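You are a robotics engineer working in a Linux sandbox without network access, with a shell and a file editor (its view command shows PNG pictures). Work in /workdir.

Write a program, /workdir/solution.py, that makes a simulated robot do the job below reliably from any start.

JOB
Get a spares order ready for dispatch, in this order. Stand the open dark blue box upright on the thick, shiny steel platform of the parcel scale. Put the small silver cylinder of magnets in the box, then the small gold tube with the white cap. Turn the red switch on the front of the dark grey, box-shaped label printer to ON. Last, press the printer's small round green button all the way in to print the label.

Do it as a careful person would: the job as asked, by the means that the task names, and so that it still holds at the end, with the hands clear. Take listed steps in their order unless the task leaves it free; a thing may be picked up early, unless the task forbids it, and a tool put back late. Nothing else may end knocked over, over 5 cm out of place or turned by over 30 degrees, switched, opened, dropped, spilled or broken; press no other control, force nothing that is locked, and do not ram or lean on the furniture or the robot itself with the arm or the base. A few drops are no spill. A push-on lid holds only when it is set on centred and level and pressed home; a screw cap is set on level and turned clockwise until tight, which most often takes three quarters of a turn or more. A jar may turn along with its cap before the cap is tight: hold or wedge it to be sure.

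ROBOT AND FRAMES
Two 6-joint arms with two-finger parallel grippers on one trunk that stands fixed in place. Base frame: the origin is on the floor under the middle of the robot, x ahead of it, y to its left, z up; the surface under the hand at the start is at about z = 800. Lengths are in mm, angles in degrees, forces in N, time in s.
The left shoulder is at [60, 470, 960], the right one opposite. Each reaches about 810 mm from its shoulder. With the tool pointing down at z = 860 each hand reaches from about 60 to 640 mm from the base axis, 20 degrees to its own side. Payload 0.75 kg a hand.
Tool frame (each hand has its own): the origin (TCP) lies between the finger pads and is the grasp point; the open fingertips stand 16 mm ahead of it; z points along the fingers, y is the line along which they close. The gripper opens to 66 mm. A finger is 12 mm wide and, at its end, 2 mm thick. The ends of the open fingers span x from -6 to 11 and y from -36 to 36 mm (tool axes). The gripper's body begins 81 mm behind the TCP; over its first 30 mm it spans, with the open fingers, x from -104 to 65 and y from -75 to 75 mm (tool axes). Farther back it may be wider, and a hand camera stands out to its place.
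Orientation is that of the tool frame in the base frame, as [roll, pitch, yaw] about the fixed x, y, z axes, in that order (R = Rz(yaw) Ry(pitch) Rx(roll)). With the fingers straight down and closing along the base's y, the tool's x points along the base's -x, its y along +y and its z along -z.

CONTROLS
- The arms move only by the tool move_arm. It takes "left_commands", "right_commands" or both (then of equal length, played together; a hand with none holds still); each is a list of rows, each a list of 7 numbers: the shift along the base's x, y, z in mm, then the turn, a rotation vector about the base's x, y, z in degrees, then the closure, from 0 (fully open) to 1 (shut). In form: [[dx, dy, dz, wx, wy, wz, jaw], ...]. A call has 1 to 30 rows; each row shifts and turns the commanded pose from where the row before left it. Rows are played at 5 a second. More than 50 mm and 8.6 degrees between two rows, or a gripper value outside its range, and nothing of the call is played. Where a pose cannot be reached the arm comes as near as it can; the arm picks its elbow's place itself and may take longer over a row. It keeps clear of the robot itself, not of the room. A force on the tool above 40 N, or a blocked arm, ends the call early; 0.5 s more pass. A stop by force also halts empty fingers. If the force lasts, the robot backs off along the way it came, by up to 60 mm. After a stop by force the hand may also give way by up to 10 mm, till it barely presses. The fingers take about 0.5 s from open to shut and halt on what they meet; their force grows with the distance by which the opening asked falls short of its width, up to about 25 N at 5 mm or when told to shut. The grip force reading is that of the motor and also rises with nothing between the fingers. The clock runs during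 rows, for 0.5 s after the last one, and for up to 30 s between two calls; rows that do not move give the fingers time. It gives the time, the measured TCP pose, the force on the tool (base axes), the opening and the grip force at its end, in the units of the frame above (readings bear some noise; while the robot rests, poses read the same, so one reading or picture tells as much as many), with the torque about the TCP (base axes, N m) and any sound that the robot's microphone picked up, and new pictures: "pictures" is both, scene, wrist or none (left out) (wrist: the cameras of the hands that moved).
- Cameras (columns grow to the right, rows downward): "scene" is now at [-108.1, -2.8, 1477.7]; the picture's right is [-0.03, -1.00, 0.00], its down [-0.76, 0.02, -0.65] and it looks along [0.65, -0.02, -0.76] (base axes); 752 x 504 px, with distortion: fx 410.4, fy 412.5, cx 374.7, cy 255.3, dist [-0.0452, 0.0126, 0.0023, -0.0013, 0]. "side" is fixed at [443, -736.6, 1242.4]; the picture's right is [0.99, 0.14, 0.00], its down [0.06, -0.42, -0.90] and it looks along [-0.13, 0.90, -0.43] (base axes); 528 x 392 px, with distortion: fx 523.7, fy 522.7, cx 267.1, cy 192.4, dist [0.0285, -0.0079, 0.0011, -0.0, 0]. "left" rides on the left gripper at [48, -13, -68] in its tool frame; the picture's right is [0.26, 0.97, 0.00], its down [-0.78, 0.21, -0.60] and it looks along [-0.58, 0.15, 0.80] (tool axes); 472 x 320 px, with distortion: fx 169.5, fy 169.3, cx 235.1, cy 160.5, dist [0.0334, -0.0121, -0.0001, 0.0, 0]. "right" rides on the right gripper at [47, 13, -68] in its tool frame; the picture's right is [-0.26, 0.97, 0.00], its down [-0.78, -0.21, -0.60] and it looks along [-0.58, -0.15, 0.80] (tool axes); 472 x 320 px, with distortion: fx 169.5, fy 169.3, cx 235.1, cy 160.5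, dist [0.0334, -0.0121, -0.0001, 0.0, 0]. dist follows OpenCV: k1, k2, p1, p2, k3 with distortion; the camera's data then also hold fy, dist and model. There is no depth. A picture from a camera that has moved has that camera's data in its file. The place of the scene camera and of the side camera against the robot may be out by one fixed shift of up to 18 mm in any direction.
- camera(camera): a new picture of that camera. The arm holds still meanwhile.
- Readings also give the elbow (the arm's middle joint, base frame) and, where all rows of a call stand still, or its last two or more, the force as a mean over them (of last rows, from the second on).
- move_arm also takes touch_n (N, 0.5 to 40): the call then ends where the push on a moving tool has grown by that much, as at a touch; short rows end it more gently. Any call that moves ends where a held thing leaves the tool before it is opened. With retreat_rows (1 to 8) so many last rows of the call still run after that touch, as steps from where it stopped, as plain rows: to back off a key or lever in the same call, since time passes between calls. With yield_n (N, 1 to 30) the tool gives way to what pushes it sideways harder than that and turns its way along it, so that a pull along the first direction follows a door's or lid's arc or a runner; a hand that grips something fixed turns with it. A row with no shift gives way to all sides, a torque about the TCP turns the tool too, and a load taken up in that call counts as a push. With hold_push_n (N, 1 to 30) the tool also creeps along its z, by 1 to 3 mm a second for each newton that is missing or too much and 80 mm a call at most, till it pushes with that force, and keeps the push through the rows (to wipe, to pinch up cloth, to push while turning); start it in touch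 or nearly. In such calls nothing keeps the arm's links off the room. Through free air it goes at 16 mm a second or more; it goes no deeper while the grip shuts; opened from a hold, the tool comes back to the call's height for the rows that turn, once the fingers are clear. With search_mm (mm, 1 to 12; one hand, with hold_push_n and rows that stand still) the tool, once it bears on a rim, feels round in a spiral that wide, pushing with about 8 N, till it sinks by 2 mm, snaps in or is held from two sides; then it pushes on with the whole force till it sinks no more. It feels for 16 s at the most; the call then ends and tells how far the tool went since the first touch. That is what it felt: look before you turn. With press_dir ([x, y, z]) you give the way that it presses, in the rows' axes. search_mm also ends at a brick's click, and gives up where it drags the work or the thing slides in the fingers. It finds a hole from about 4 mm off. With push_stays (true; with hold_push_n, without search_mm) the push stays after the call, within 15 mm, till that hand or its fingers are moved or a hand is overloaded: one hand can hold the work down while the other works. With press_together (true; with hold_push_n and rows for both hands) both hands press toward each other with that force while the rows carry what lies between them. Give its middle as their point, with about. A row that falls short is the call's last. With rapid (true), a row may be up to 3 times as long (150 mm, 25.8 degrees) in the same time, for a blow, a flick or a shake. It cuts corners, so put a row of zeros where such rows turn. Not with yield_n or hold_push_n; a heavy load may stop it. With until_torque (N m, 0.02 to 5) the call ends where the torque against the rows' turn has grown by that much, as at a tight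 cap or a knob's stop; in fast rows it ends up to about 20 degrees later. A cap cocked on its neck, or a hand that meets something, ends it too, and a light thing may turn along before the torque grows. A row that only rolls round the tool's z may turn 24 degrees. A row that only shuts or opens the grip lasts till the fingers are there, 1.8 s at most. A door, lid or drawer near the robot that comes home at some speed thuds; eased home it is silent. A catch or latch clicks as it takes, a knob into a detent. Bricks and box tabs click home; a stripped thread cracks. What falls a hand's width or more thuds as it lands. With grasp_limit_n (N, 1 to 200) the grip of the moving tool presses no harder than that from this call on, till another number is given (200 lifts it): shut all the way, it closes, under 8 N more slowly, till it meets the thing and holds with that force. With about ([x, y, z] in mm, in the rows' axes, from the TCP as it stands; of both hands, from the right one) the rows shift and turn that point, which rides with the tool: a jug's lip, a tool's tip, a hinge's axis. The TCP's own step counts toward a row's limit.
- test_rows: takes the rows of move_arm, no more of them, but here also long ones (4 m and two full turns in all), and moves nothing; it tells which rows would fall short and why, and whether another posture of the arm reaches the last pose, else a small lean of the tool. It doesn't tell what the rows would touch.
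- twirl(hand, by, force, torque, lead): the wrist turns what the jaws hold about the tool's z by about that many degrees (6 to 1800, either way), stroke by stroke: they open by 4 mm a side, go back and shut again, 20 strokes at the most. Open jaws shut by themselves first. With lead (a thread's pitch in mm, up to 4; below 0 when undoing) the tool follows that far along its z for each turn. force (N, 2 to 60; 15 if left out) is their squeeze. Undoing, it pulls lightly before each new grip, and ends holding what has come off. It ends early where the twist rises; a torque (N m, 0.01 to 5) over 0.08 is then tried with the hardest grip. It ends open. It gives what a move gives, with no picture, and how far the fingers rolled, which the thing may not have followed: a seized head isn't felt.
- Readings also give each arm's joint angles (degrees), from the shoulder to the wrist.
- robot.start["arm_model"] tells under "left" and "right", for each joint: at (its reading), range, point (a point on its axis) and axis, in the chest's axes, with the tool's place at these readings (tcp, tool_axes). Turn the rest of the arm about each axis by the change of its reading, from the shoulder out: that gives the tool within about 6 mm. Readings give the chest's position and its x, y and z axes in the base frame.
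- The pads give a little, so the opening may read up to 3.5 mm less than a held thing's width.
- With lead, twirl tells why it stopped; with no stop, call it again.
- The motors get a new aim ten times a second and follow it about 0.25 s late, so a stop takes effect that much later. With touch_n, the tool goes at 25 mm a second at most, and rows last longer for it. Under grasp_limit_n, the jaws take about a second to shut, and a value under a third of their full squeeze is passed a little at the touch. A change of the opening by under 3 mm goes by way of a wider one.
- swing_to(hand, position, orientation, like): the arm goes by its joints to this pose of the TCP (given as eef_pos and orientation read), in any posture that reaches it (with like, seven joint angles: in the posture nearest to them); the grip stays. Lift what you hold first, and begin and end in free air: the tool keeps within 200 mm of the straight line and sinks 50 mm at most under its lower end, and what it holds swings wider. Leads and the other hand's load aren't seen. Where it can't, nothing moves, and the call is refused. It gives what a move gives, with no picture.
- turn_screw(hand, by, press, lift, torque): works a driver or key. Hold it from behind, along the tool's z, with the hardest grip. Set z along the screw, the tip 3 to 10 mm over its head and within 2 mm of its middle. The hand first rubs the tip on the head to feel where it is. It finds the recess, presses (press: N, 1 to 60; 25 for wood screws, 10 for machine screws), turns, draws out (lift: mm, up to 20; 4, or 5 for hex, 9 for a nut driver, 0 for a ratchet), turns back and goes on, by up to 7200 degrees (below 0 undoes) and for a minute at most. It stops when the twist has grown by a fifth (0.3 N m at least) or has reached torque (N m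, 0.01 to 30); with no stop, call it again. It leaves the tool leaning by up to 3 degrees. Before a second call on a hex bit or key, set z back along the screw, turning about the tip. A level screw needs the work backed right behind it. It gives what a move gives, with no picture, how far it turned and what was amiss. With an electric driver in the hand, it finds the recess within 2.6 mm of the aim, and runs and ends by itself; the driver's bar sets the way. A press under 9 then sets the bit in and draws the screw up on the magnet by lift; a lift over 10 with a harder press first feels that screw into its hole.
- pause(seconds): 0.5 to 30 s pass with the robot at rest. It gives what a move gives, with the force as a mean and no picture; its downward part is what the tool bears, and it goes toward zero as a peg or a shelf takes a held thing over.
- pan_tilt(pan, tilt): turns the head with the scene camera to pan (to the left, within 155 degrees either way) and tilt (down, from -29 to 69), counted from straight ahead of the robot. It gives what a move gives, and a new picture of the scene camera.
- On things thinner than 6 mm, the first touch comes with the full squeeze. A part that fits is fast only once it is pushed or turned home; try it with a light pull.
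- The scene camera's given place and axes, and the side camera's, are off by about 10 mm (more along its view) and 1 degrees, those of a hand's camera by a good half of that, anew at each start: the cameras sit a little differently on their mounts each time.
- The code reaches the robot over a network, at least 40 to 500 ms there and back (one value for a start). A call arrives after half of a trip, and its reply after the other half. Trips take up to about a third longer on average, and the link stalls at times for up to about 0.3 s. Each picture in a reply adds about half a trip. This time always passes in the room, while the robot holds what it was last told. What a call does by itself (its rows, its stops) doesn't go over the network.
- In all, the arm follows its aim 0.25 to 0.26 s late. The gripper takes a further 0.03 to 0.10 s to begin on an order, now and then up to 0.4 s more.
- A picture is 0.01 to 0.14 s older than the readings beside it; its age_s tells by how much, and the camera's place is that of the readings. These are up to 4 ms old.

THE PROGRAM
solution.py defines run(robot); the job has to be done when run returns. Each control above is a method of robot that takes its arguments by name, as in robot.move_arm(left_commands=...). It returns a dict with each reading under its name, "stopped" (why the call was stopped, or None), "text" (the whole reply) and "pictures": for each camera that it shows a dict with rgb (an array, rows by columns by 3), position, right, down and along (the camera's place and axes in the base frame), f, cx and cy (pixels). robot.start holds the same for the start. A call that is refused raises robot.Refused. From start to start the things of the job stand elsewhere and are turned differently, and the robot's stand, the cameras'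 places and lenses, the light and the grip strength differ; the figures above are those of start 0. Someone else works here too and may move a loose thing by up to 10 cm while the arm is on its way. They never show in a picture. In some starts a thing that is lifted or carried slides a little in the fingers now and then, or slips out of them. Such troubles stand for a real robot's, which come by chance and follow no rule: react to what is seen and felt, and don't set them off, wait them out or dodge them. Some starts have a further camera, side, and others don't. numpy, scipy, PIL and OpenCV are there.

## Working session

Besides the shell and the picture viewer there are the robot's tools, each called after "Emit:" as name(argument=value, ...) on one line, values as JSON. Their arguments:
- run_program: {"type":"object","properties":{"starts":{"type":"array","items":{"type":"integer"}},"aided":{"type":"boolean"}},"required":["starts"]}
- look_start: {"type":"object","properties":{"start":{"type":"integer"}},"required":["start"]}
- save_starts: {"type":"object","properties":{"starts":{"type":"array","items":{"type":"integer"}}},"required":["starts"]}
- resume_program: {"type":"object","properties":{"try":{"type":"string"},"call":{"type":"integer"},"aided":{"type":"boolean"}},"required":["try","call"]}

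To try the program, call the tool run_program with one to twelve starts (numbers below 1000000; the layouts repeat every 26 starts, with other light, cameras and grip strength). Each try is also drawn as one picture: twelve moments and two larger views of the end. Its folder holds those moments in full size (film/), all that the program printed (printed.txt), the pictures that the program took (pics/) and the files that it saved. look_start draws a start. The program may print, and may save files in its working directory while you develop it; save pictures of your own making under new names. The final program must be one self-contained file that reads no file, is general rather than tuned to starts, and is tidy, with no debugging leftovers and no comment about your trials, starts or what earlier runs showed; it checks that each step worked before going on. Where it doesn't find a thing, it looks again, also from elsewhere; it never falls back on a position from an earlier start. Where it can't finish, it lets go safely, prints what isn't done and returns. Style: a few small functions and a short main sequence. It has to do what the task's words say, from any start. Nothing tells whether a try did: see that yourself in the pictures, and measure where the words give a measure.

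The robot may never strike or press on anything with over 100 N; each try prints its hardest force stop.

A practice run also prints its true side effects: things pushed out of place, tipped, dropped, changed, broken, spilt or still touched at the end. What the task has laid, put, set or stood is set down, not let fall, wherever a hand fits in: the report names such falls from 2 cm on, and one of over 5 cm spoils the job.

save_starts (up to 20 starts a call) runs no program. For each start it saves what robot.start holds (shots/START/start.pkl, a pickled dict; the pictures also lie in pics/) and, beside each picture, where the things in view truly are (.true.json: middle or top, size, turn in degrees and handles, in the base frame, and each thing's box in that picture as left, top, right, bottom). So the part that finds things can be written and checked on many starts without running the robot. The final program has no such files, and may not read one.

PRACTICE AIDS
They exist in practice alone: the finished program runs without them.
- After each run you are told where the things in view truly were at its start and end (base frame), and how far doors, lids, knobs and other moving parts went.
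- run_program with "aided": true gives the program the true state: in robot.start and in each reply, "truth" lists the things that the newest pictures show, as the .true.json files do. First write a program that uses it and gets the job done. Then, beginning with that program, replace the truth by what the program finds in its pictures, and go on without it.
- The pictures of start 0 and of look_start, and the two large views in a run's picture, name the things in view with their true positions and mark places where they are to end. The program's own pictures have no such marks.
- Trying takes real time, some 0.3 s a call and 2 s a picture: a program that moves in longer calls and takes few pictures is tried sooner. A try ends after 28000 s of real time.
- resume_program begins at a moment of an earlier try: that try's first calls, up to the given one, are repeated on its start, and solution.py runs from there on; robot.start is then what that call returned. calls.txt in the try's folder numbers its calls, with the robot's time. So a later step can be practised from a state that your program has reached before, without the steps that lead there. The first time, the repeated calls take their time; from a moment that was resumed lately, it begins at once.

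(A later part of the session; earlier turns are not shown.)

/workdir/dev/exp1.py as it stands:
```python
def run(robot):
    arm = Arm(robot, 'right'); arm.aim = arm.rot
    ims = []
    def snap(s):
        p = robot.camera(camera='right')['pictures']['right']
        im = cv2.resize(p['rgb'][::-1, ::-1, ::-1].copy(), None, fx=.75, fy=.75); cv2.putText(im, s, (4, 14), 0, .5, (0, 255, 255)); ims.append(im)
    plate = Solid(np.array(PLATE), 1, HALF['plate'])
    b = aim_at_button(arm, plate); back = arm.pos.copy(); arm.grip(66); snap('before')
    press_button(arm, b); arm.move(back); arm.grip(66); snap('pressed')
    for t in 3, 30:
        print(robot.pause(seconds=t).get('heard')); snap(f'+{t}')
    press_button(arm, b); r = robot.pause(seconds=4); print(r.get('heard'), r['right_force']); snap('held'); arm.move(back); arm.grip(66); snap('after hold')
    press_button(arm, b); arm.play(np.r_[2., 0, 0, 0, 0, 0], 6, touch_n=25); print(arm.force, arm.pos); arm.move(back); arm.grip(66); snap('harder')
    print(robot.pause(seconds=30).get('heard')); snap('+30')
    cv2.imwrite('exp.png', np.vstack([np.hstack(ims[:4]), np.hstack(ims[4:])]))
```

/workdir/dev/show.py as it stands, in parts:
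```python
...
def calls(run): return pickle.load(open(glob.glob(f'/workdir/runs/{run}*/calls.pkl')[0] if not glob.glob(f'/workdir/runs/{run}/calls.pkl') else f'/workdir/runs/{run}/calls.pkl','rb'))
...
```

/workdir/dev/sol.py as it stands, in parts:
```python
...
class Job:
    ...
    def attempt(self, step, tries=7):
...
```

View /workdir/dev/m.png

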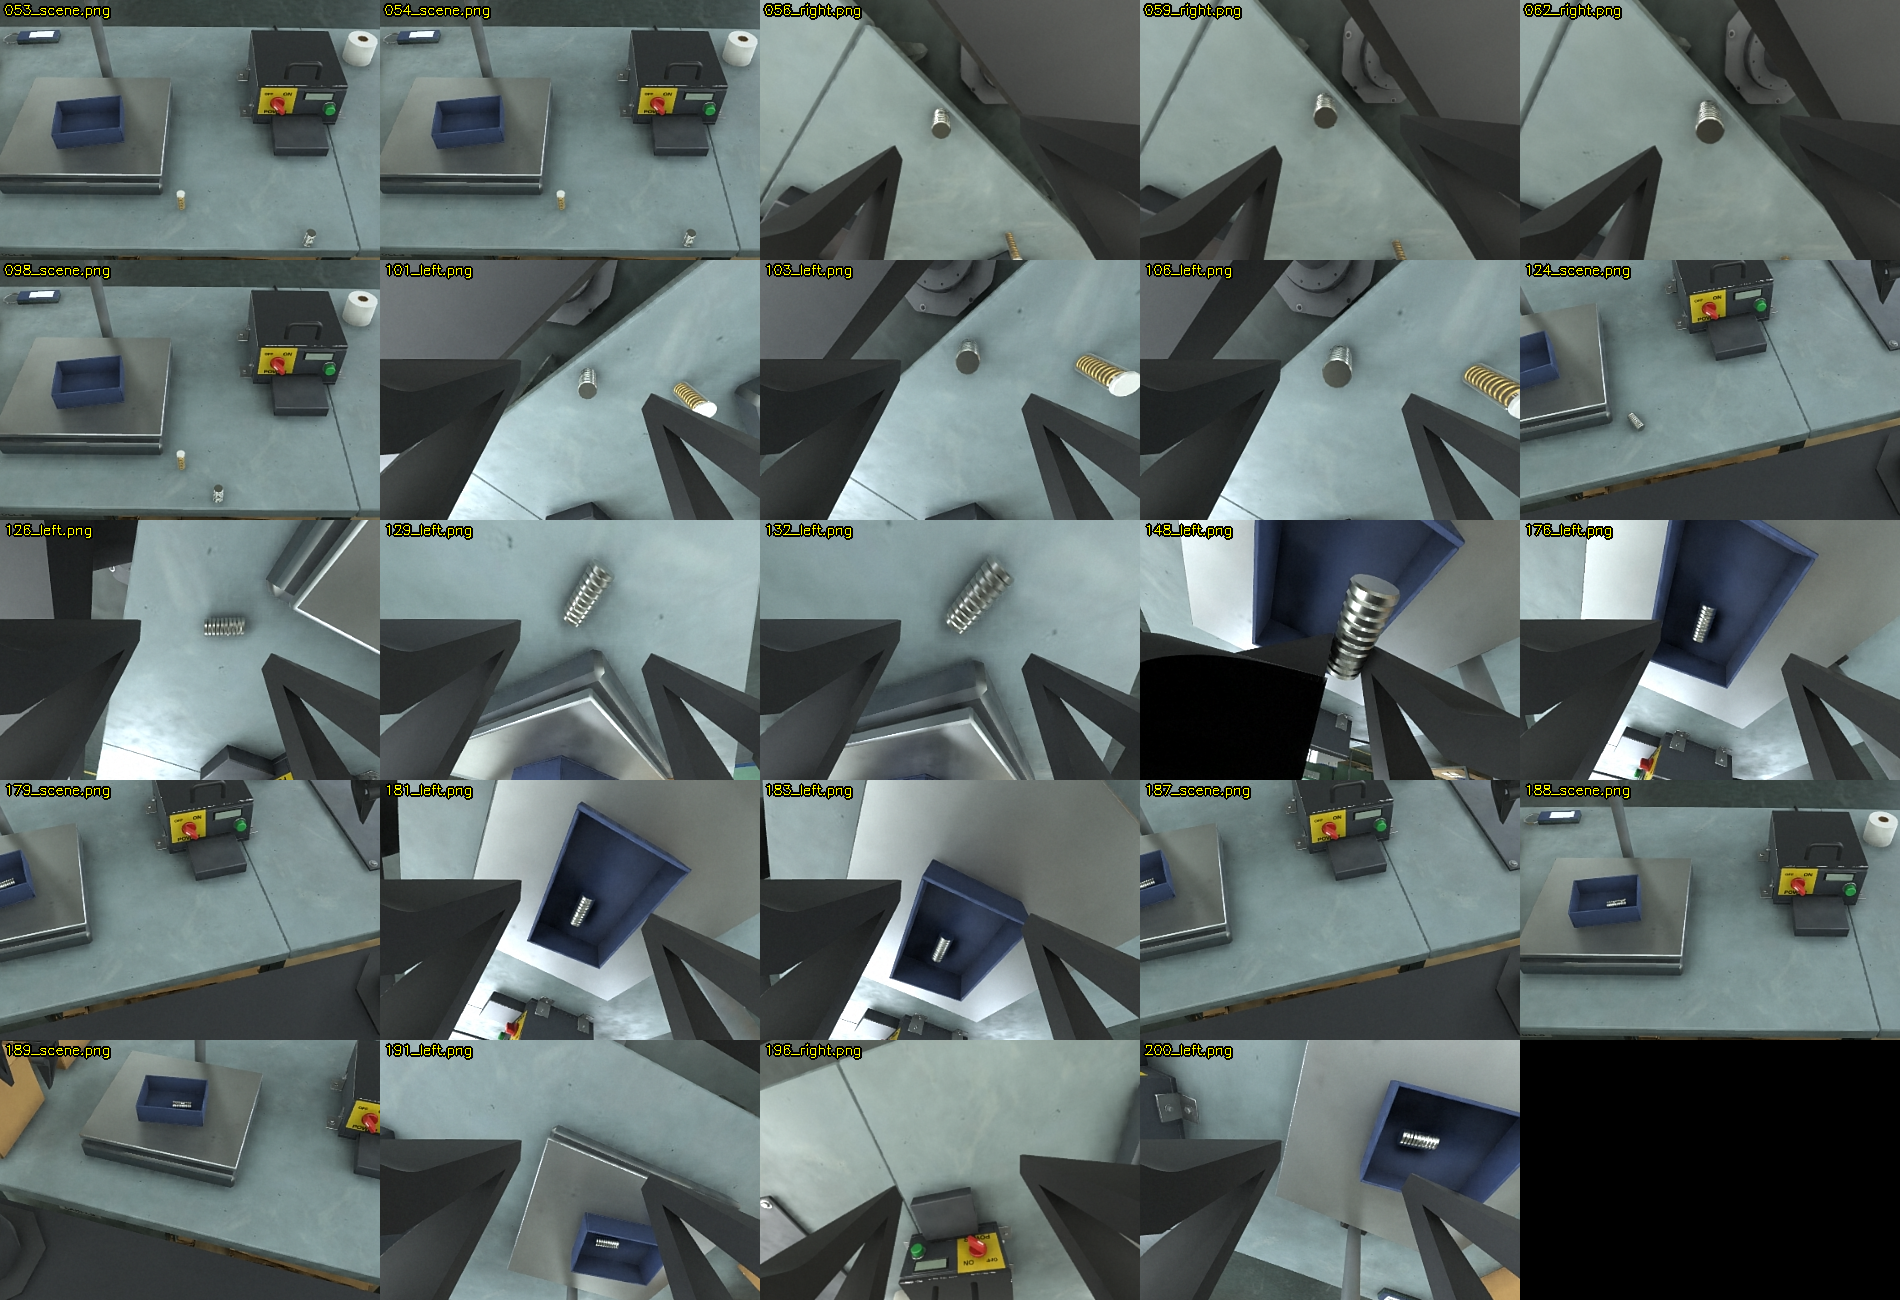

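```bash
cd /workdir/dev; cp sol.py sol_036.py; cat > exp6.py <<'E'

def _run(robot):
    job = Job(robot)
    print([job.attempt(s) for s in (job.switch_on, job.print_label, job.let_go)])
E
cat sol.py harness.py exp6.py > ../solution.py; cat t19.py
```

```text
import json,glob,pickle,sys
from sol import *
from multiprocessing import Pool
np.set_printoptions(precision=0,suppress=True)
def arm(s):
    a=Arm.__new__(Arm);a.shoulder=np.array([60,s*470,960.]);a.rot=tool();return a
Lf,Rt=arm(1),arm(-1)
def layout(s):
    T={t['name']:t for t in json.load(open(glob.glob(f'../shots/{s}/pics/*scene.true.json')[0]))['things']};c=np.array(T['parcel scale platform']['top'])
    w={'platform':Solid(c,0,HALF['platform']),'plate':Solid(c+[50,-418,16],0,HALF['plate'])}
    for k,n in ('box','box base'),('magnets','magnet stack'),('tube','eyelet refill tube'):
        for f in glob.glob(f'../shots/{s}/pics/*.true.json'):
            for t in json.load(open(f))['things']:
                if t['name']==n: w[k]=Solid(np.array(t['centre']),t['yaw']*(k=='box'),HALF[k])
    return w
def plan(name,w,rng):
    def pk(a,w):
        d=(w[name].pos-a.shoulder)*(1,1,0);w=shifted(w,d/norm(d)*rng.uniform(-5,25))
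        return best_grasp(a,name,w),w
    sc=lambda w:shifted(w,np.array([rng.uniform(-30,10),rng.uniform(-15,20),0]))
    s=sc(w)
    if best_grasp(Lf,name,s,35) or not best_grasp(Rt,name,s,20):
        g,_=pk(Lf,w)
        if g and best_grasp(Lf,name,s): return f'L{g.tilt}'
    g,w2=pk(Rt,w)
    if not g: return 'NOGRASP'
    try: spot=relay_spot(Lf,Rt,name,w2,g)
    except Setback: return 'NOSPOT'
    w=shifted({**w2,name:spot},w['platform'].pos-w2['platform'].pos)
    g2,_=pk(Lf,w)
    return f'R{g.tilt}L{g2.tilt}' if g2 else 'NOGRASP2'
def one(a):
    s,k=a;w=layout(s);rng=np.random.default_rng(s*100+k);out=[]
    for name in 'box','magnets','tube':
        if name not in w: continue
        if k:
            while 1:
                t=w[name];t=t._replace(pos=t.pos+turn('z',rng.uniform(0,360)).apply([rng.uniform(40,100),0,0]))
                if name!='box' and k%2==0: r,_,l=t.half;t=Solid(np.append(t.pos[:2],800+r),rng.uniform(0,180),(l,r,r))
                b=t.at(block(t.half,7))
                if clearance(b,name,w).min()>10 and b[:,0].min()>w['platform'].pos[0]-290:break
            w[name]=t
        r=plan(name,w,rng);out.append((s,k,name,r,w[name].pos[:2],round(w[name].yaw),w['platform'].pos[:2]))
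        if name=='box': w['box']=Solid(w['platform'].at([-30,10,23]),90,HALF['box'])
        else: del w[name]
    return out
if __name__=='__main__':
    R=sum(Pool(2).map(one,[(s,k) for s in range(26) for k in range(9)]),[])
    from collections import Counter
    print(Counter((r[2][0],r[3]) for r in R if r[1]==0));print(len(R),sum('NO' in r[3] for r in R))
    for r in R:
        if 'NO' in r[3]: print(*r)
```

Emit:
resume_program(try="036_start313", call=134)

```text
start 313: the program ran to its end; ended at 270 s after 87 calls; force stops 0; side effects: none; picture: runs/037_start313/film.png
truly, at the start (base frame, mm): box base middle [530.0, 31.0, 822.0], turned 27.0 degrees; parcel scale platform top [550.0, 300.0, 859.0], turned -90.0 degrees; magnet stack middle [372.0, 13.0, 820.0], turned 20.0 degrees; eyelet refill tube middle [348.0, 127.0, 825.0], turned 120.0 degrees; label printer power switch middle [587.0, -118.0, 875.0], turned to 0.0 degrees (shut 0.0, open 90.0); label printer print button middle [590.0, -240.0, 860.0], slid to -0.0 (shut 0.0, open 5.0); parcel scale pan middle [550.0, 300.0, 854.0], slid to 1.2 (shut -2.0, open 10.0); parcel scale middle [578.0, 300.0, 1000.0], turned -90.0 degrees; parcel scale tare button middle [705.0, 200.0, 1159.0], slid to -0.0 (shut 0.0, open 5.0); label printer lid middle [705.0, -170.0, 918.0], turned to -0.0 degrees (shut 0.0, open 100.0)
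truly, at the end (base frame, mm): box base middle [517.0, 299.0, 883.0], turned 94.0 degrees; parcel scale platform top [550.0, 300.0, 859.0], turned -90.0 degrees; magnet stack middle [519.0, 268.0, 883.0], turned -24.0 degrees; eyelet refill tube middle [518.0, 331.0, 888.0], turned 29.0 degrees; label printer power switch middle [587.0, -118.0, 875.0], turned to 90.0 degrees (shut 0.0, open 90.0); label printer print button middle [590.0, -240.0, 860.0], slid to -0.0 (shut 0.0, open 5.0); parcel scale pan middle [550.0, 300.0, 854.0], slid to 1.4 (shut -2.0, open 10.0); parcel scale middle [578.0, 300.0, 1000.0], turned -90.0 degrees; dispatch bench labels drawer middle [441.0, 450.0, 681.0], slid to 0.0 (shut 0.0, open 328.0); sample carton middle [430.0, 770.0, 875.0], turned -88.0 degrees; parcel scale power switch middle [702.0, 390.0, 1149.0], turned to 0.0 degrees (shut 0.0, open 90.0)
truly, parts that move: label printer power switch turns from 0 (shut) to 90 (open) degrees: 0 at the start, 0 to 90 on the way, 90 at the end; label printer print button slides from 0 (shut) to 5 (open) mm: -0 at the start, -0 to 5 on the way, -0 at the end; parcel scale pan slides from -2 (shut) to 10 (open) mm: 1.2 at the start, 1.2 to 3 on the way, 1.4 at the end; parcel scale tare button slides from 0 (shut) to 5 (open) mm: -0 at the start, -0 to -0 on the way, -0 at the end; label printer lid turns from 0 (shut) to 100 (open) degrees: -0 at the start, -0 to -0 on the way, -0 at the end; dispatch bench labels drawer slides from 0 (shut) to 328 (open) mm: 0 at the start, 0 to 0 on the way, 0 at the end; parcel scale power switch turns from 0 (shut) to 90 (open) degrees: 0 at the start, 0 to 0 on the way, 0 at the end; code scanner power switch turns from 0 (shut) to 90 (open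) degrees: 0 at the start, 0 to 0 on the way, 0 at the end
[True, True, True]
```

Emit:
resume_program(try="036_start330", call=237)

```text
start 330: the program ran to its end; ended at 418 s after 88 calls; force stops 1, the hardest at 40 N; side effects: none; picture: runs/038_start330/film.png
truly, at the start (base frame, mm): box base middle [352.0, -143.0, 822.0], turned 167.0 degrees; parcel scale platform top [550.0, 250.0, 859.0], turned -90.0 degrees; magnet stack middle [440.0, -257.0, 820.0], turned -106.0 degrees; eyelet refill tube middle [305.0, 20.0, 825.0], turned 67.0 degrees; label printer power switch middle [587.0, -168.0, 875.0], turned to 0.0 degrees (shut 0.0, open 90.0); label printer print button middle [590.0, -290.0, 860.0], slid to -0.0 (shut 0.0, open 5.0); parcel scale pan middle [550.0, 250.0, 854.0], slid to 1.2 (shut -2.0, open 10.0); parcel scale middle [578.0, 250.0, 1000.0], turned -90.0 degrees; parcel scale tare button middle [705.0, 150.0, 1159.0], slid to -0.0 (shut 0.0, open 5.0); label printer lid middle [705.0, -220.0, 918.0], turned to -0.0 degrees (shut 0.0, open 100.0)
truly, at the end (base frame, mm): box base middle [523.0, 261.0, 883.0], turned -88.0 degrees; parcel scale platform top [550.0, 250.0, 859.0], turned -90.0 degrees; magnet stack middle [526.0, 232.0, 883.0], turned 179.0 degrees; eyelet refill tube middle [525.0, 290.0, 888.0], turned 39.0 degrees; label printer power switch middle [587.0, -168.0, 875.0], turned to 90.0 degrees (shut 0.0, open 90.0); label printer print button middle [590.0, -290.0, 860.0], slid to -0.0 (shut 0.0, open 5.0); parcel scale pan middle [550.0, 250.0, 854.0], slid to 1.4 (shut -2.0, open 10.0); sample carton middle [430.0, 720.0, 875.0], turned -88.0 degrees; parcel scale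 middle [578.0, 250.0, 1000.0], turned -90.0 degrees; dispatch bench labels drawer middle [441.0, 400.0, 681.0], slid to 0.0 (shut 0.0, open 328.0); parcel scale power switch middle [702.0, 340.0, 1149.0], turned to 0.0 degrees (shut 0.0, open 90.0)
truly, parts that move: label printer power switch turns from 0 (shut) to 90 (open) degrees: 0 at the start, 0 to 90 on the way, 90 at the end; label printer print button slides from 0 (shut) to 5 (open) mm: -0 at the start, -0 to 5 on the way, -0 at the end; parcel scale pan slides from -2 (shut) to 10 (open) mm: 1.2 at the start, 1.2 to 3.1 on the way, 1.4 at the end; parcel scale tare button slides from 0 (shut) to 5 (open) mm: -0 at the start, -0 to -0 on the way, -0 at the end; label printer lid turns from 0 (shut) to 100 (open) degrees: -0 at the start, -0 to -0 on the way, -0 at the end; dispatch bench labels drawer slides from 0 (shut) to 328 (open) mm: 0 at the start, 0 to 0 on the way, 0 at the end; parcel scale power switch turns from 0 (shut) to 90 (open) degrees: 0 at the start, 0 to 0 on the way, 0 at the end; code scanner power switch turns from 0 (shut) to 90 (open) degrees: 0 at the start, 0 to 0 on the way, 0 at the end
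[True, True, True]
```

```bash
cd /workdir/dev; cat > t42.py <<'E'
from show import *
import os
for d in sorted(glob.glob('../runs/0[23][0-9]_*/calls.pkl')):
    run=d.split('/')[-2]
    if run[:3] not in sys.argv[1:]: continue
    L=calls(run)
    for i,(n,f,k,r) in enumerate(L):
        if 'touch_n' in k and (r['stopped']):
            j=i
            while 'touch_n' in L[j][2]: j-=1
            print(run,n,'x%.0f'%r['right_eef_pos'][0],' '.join('%s%s'%(np.round(L[m][3]['right_force']).astype(int),'c'*('click' in L[m][3].get('heard',''))) for m in range(j,i+2)),r['stopped'][11:17],r['stopped'][r['stopped'].find(':')+1:][:75])
        elif r.get('stopped') and 'force' in r['stopped']: print('   ',n,r['stopped'][:90])
E
python t42.py 033 037 038
```

```text
033_start220 245 x629 [-14  -4   5] [-15  -4   4] [-2  2  4]c [14  5 -9] row 5   the force on the tool changed by as much as was asked; the commanded pose 
033_start221 246 x572 [-10  -3   5] [-12  -5   5] [-1  1  2]c [11  5 -7] row 6   the force on the tool changed by as much as was asked; the commanded pose 
033_start222 230 x524 [-10  -3   7] [-11  -4   5] [-4  0  3]c [11  5 -8] row 5   the force on the tool changed by as much as was asked; the commanded pose 
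033_start223 241 x521 [-10  -3   4] [-11  -4   4] [-2 -1  3]c [10  5 -8] row 5   the force on the tool changed by as much as was asked; the commanded pose 
033_start224 286 x572 [-12  -4   5] [-13  -3   4] [-2  0  3]c [14  4 -8] row 5   the force on the tool changed by as much as was asked; the commanded pose 
033_start225 234 x522 [-10  -4   4] [-11  -5   4] [0 2 2]c [11  7 -8] row 6   the force on the tool changed by as much as was asked; the commanded pose 
033_start227 231 x567 [-11  -6   5] [-12  -7   3] [0 2 3]c [12  7 -8] row 5   the force on the tool changed by as much as was asked; the commanded pose 
033_start228 237 x529 [-10  -4   6] [-12  -5   4] [-3  0  1]c [11  6 -8] row 5   the force on the tool changed by as much as was asked; the commanded pose 
033_start229 288 x573 [-11  -5   4] [-12  -4   3] [0 1 3]c [12  6 -7] row 5   the force on the tool changed by as much as was asked; the commanded pose 
033_start230 312 x574 [-8 -4  4] [-11  -5   4] [-5  1  2]c [12  6 -7] row 5   the force on the tool changed by as much as was asked; the commanded pose 
033_start231 242 x572 [-13  -3   4] [-13  -3   4] [-3  1  4]c [13  4 -8] row 5   the force on the tool changed by as much as was asked; the commanded pose 
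037_start313 83 x571 [-12  -9   4] [-14 -10   4] [-4 -3  0]c [13  9 -8] row 5   the force on the tool changed by as much as was asked; the commanded pose 
038_start330 84 x570 [-12  -5   4] [-14  -6   5] [-1  0  3]c [13  5 -7] row 6   the force on the tool changed by as much as was asked; the commanded pose 
```

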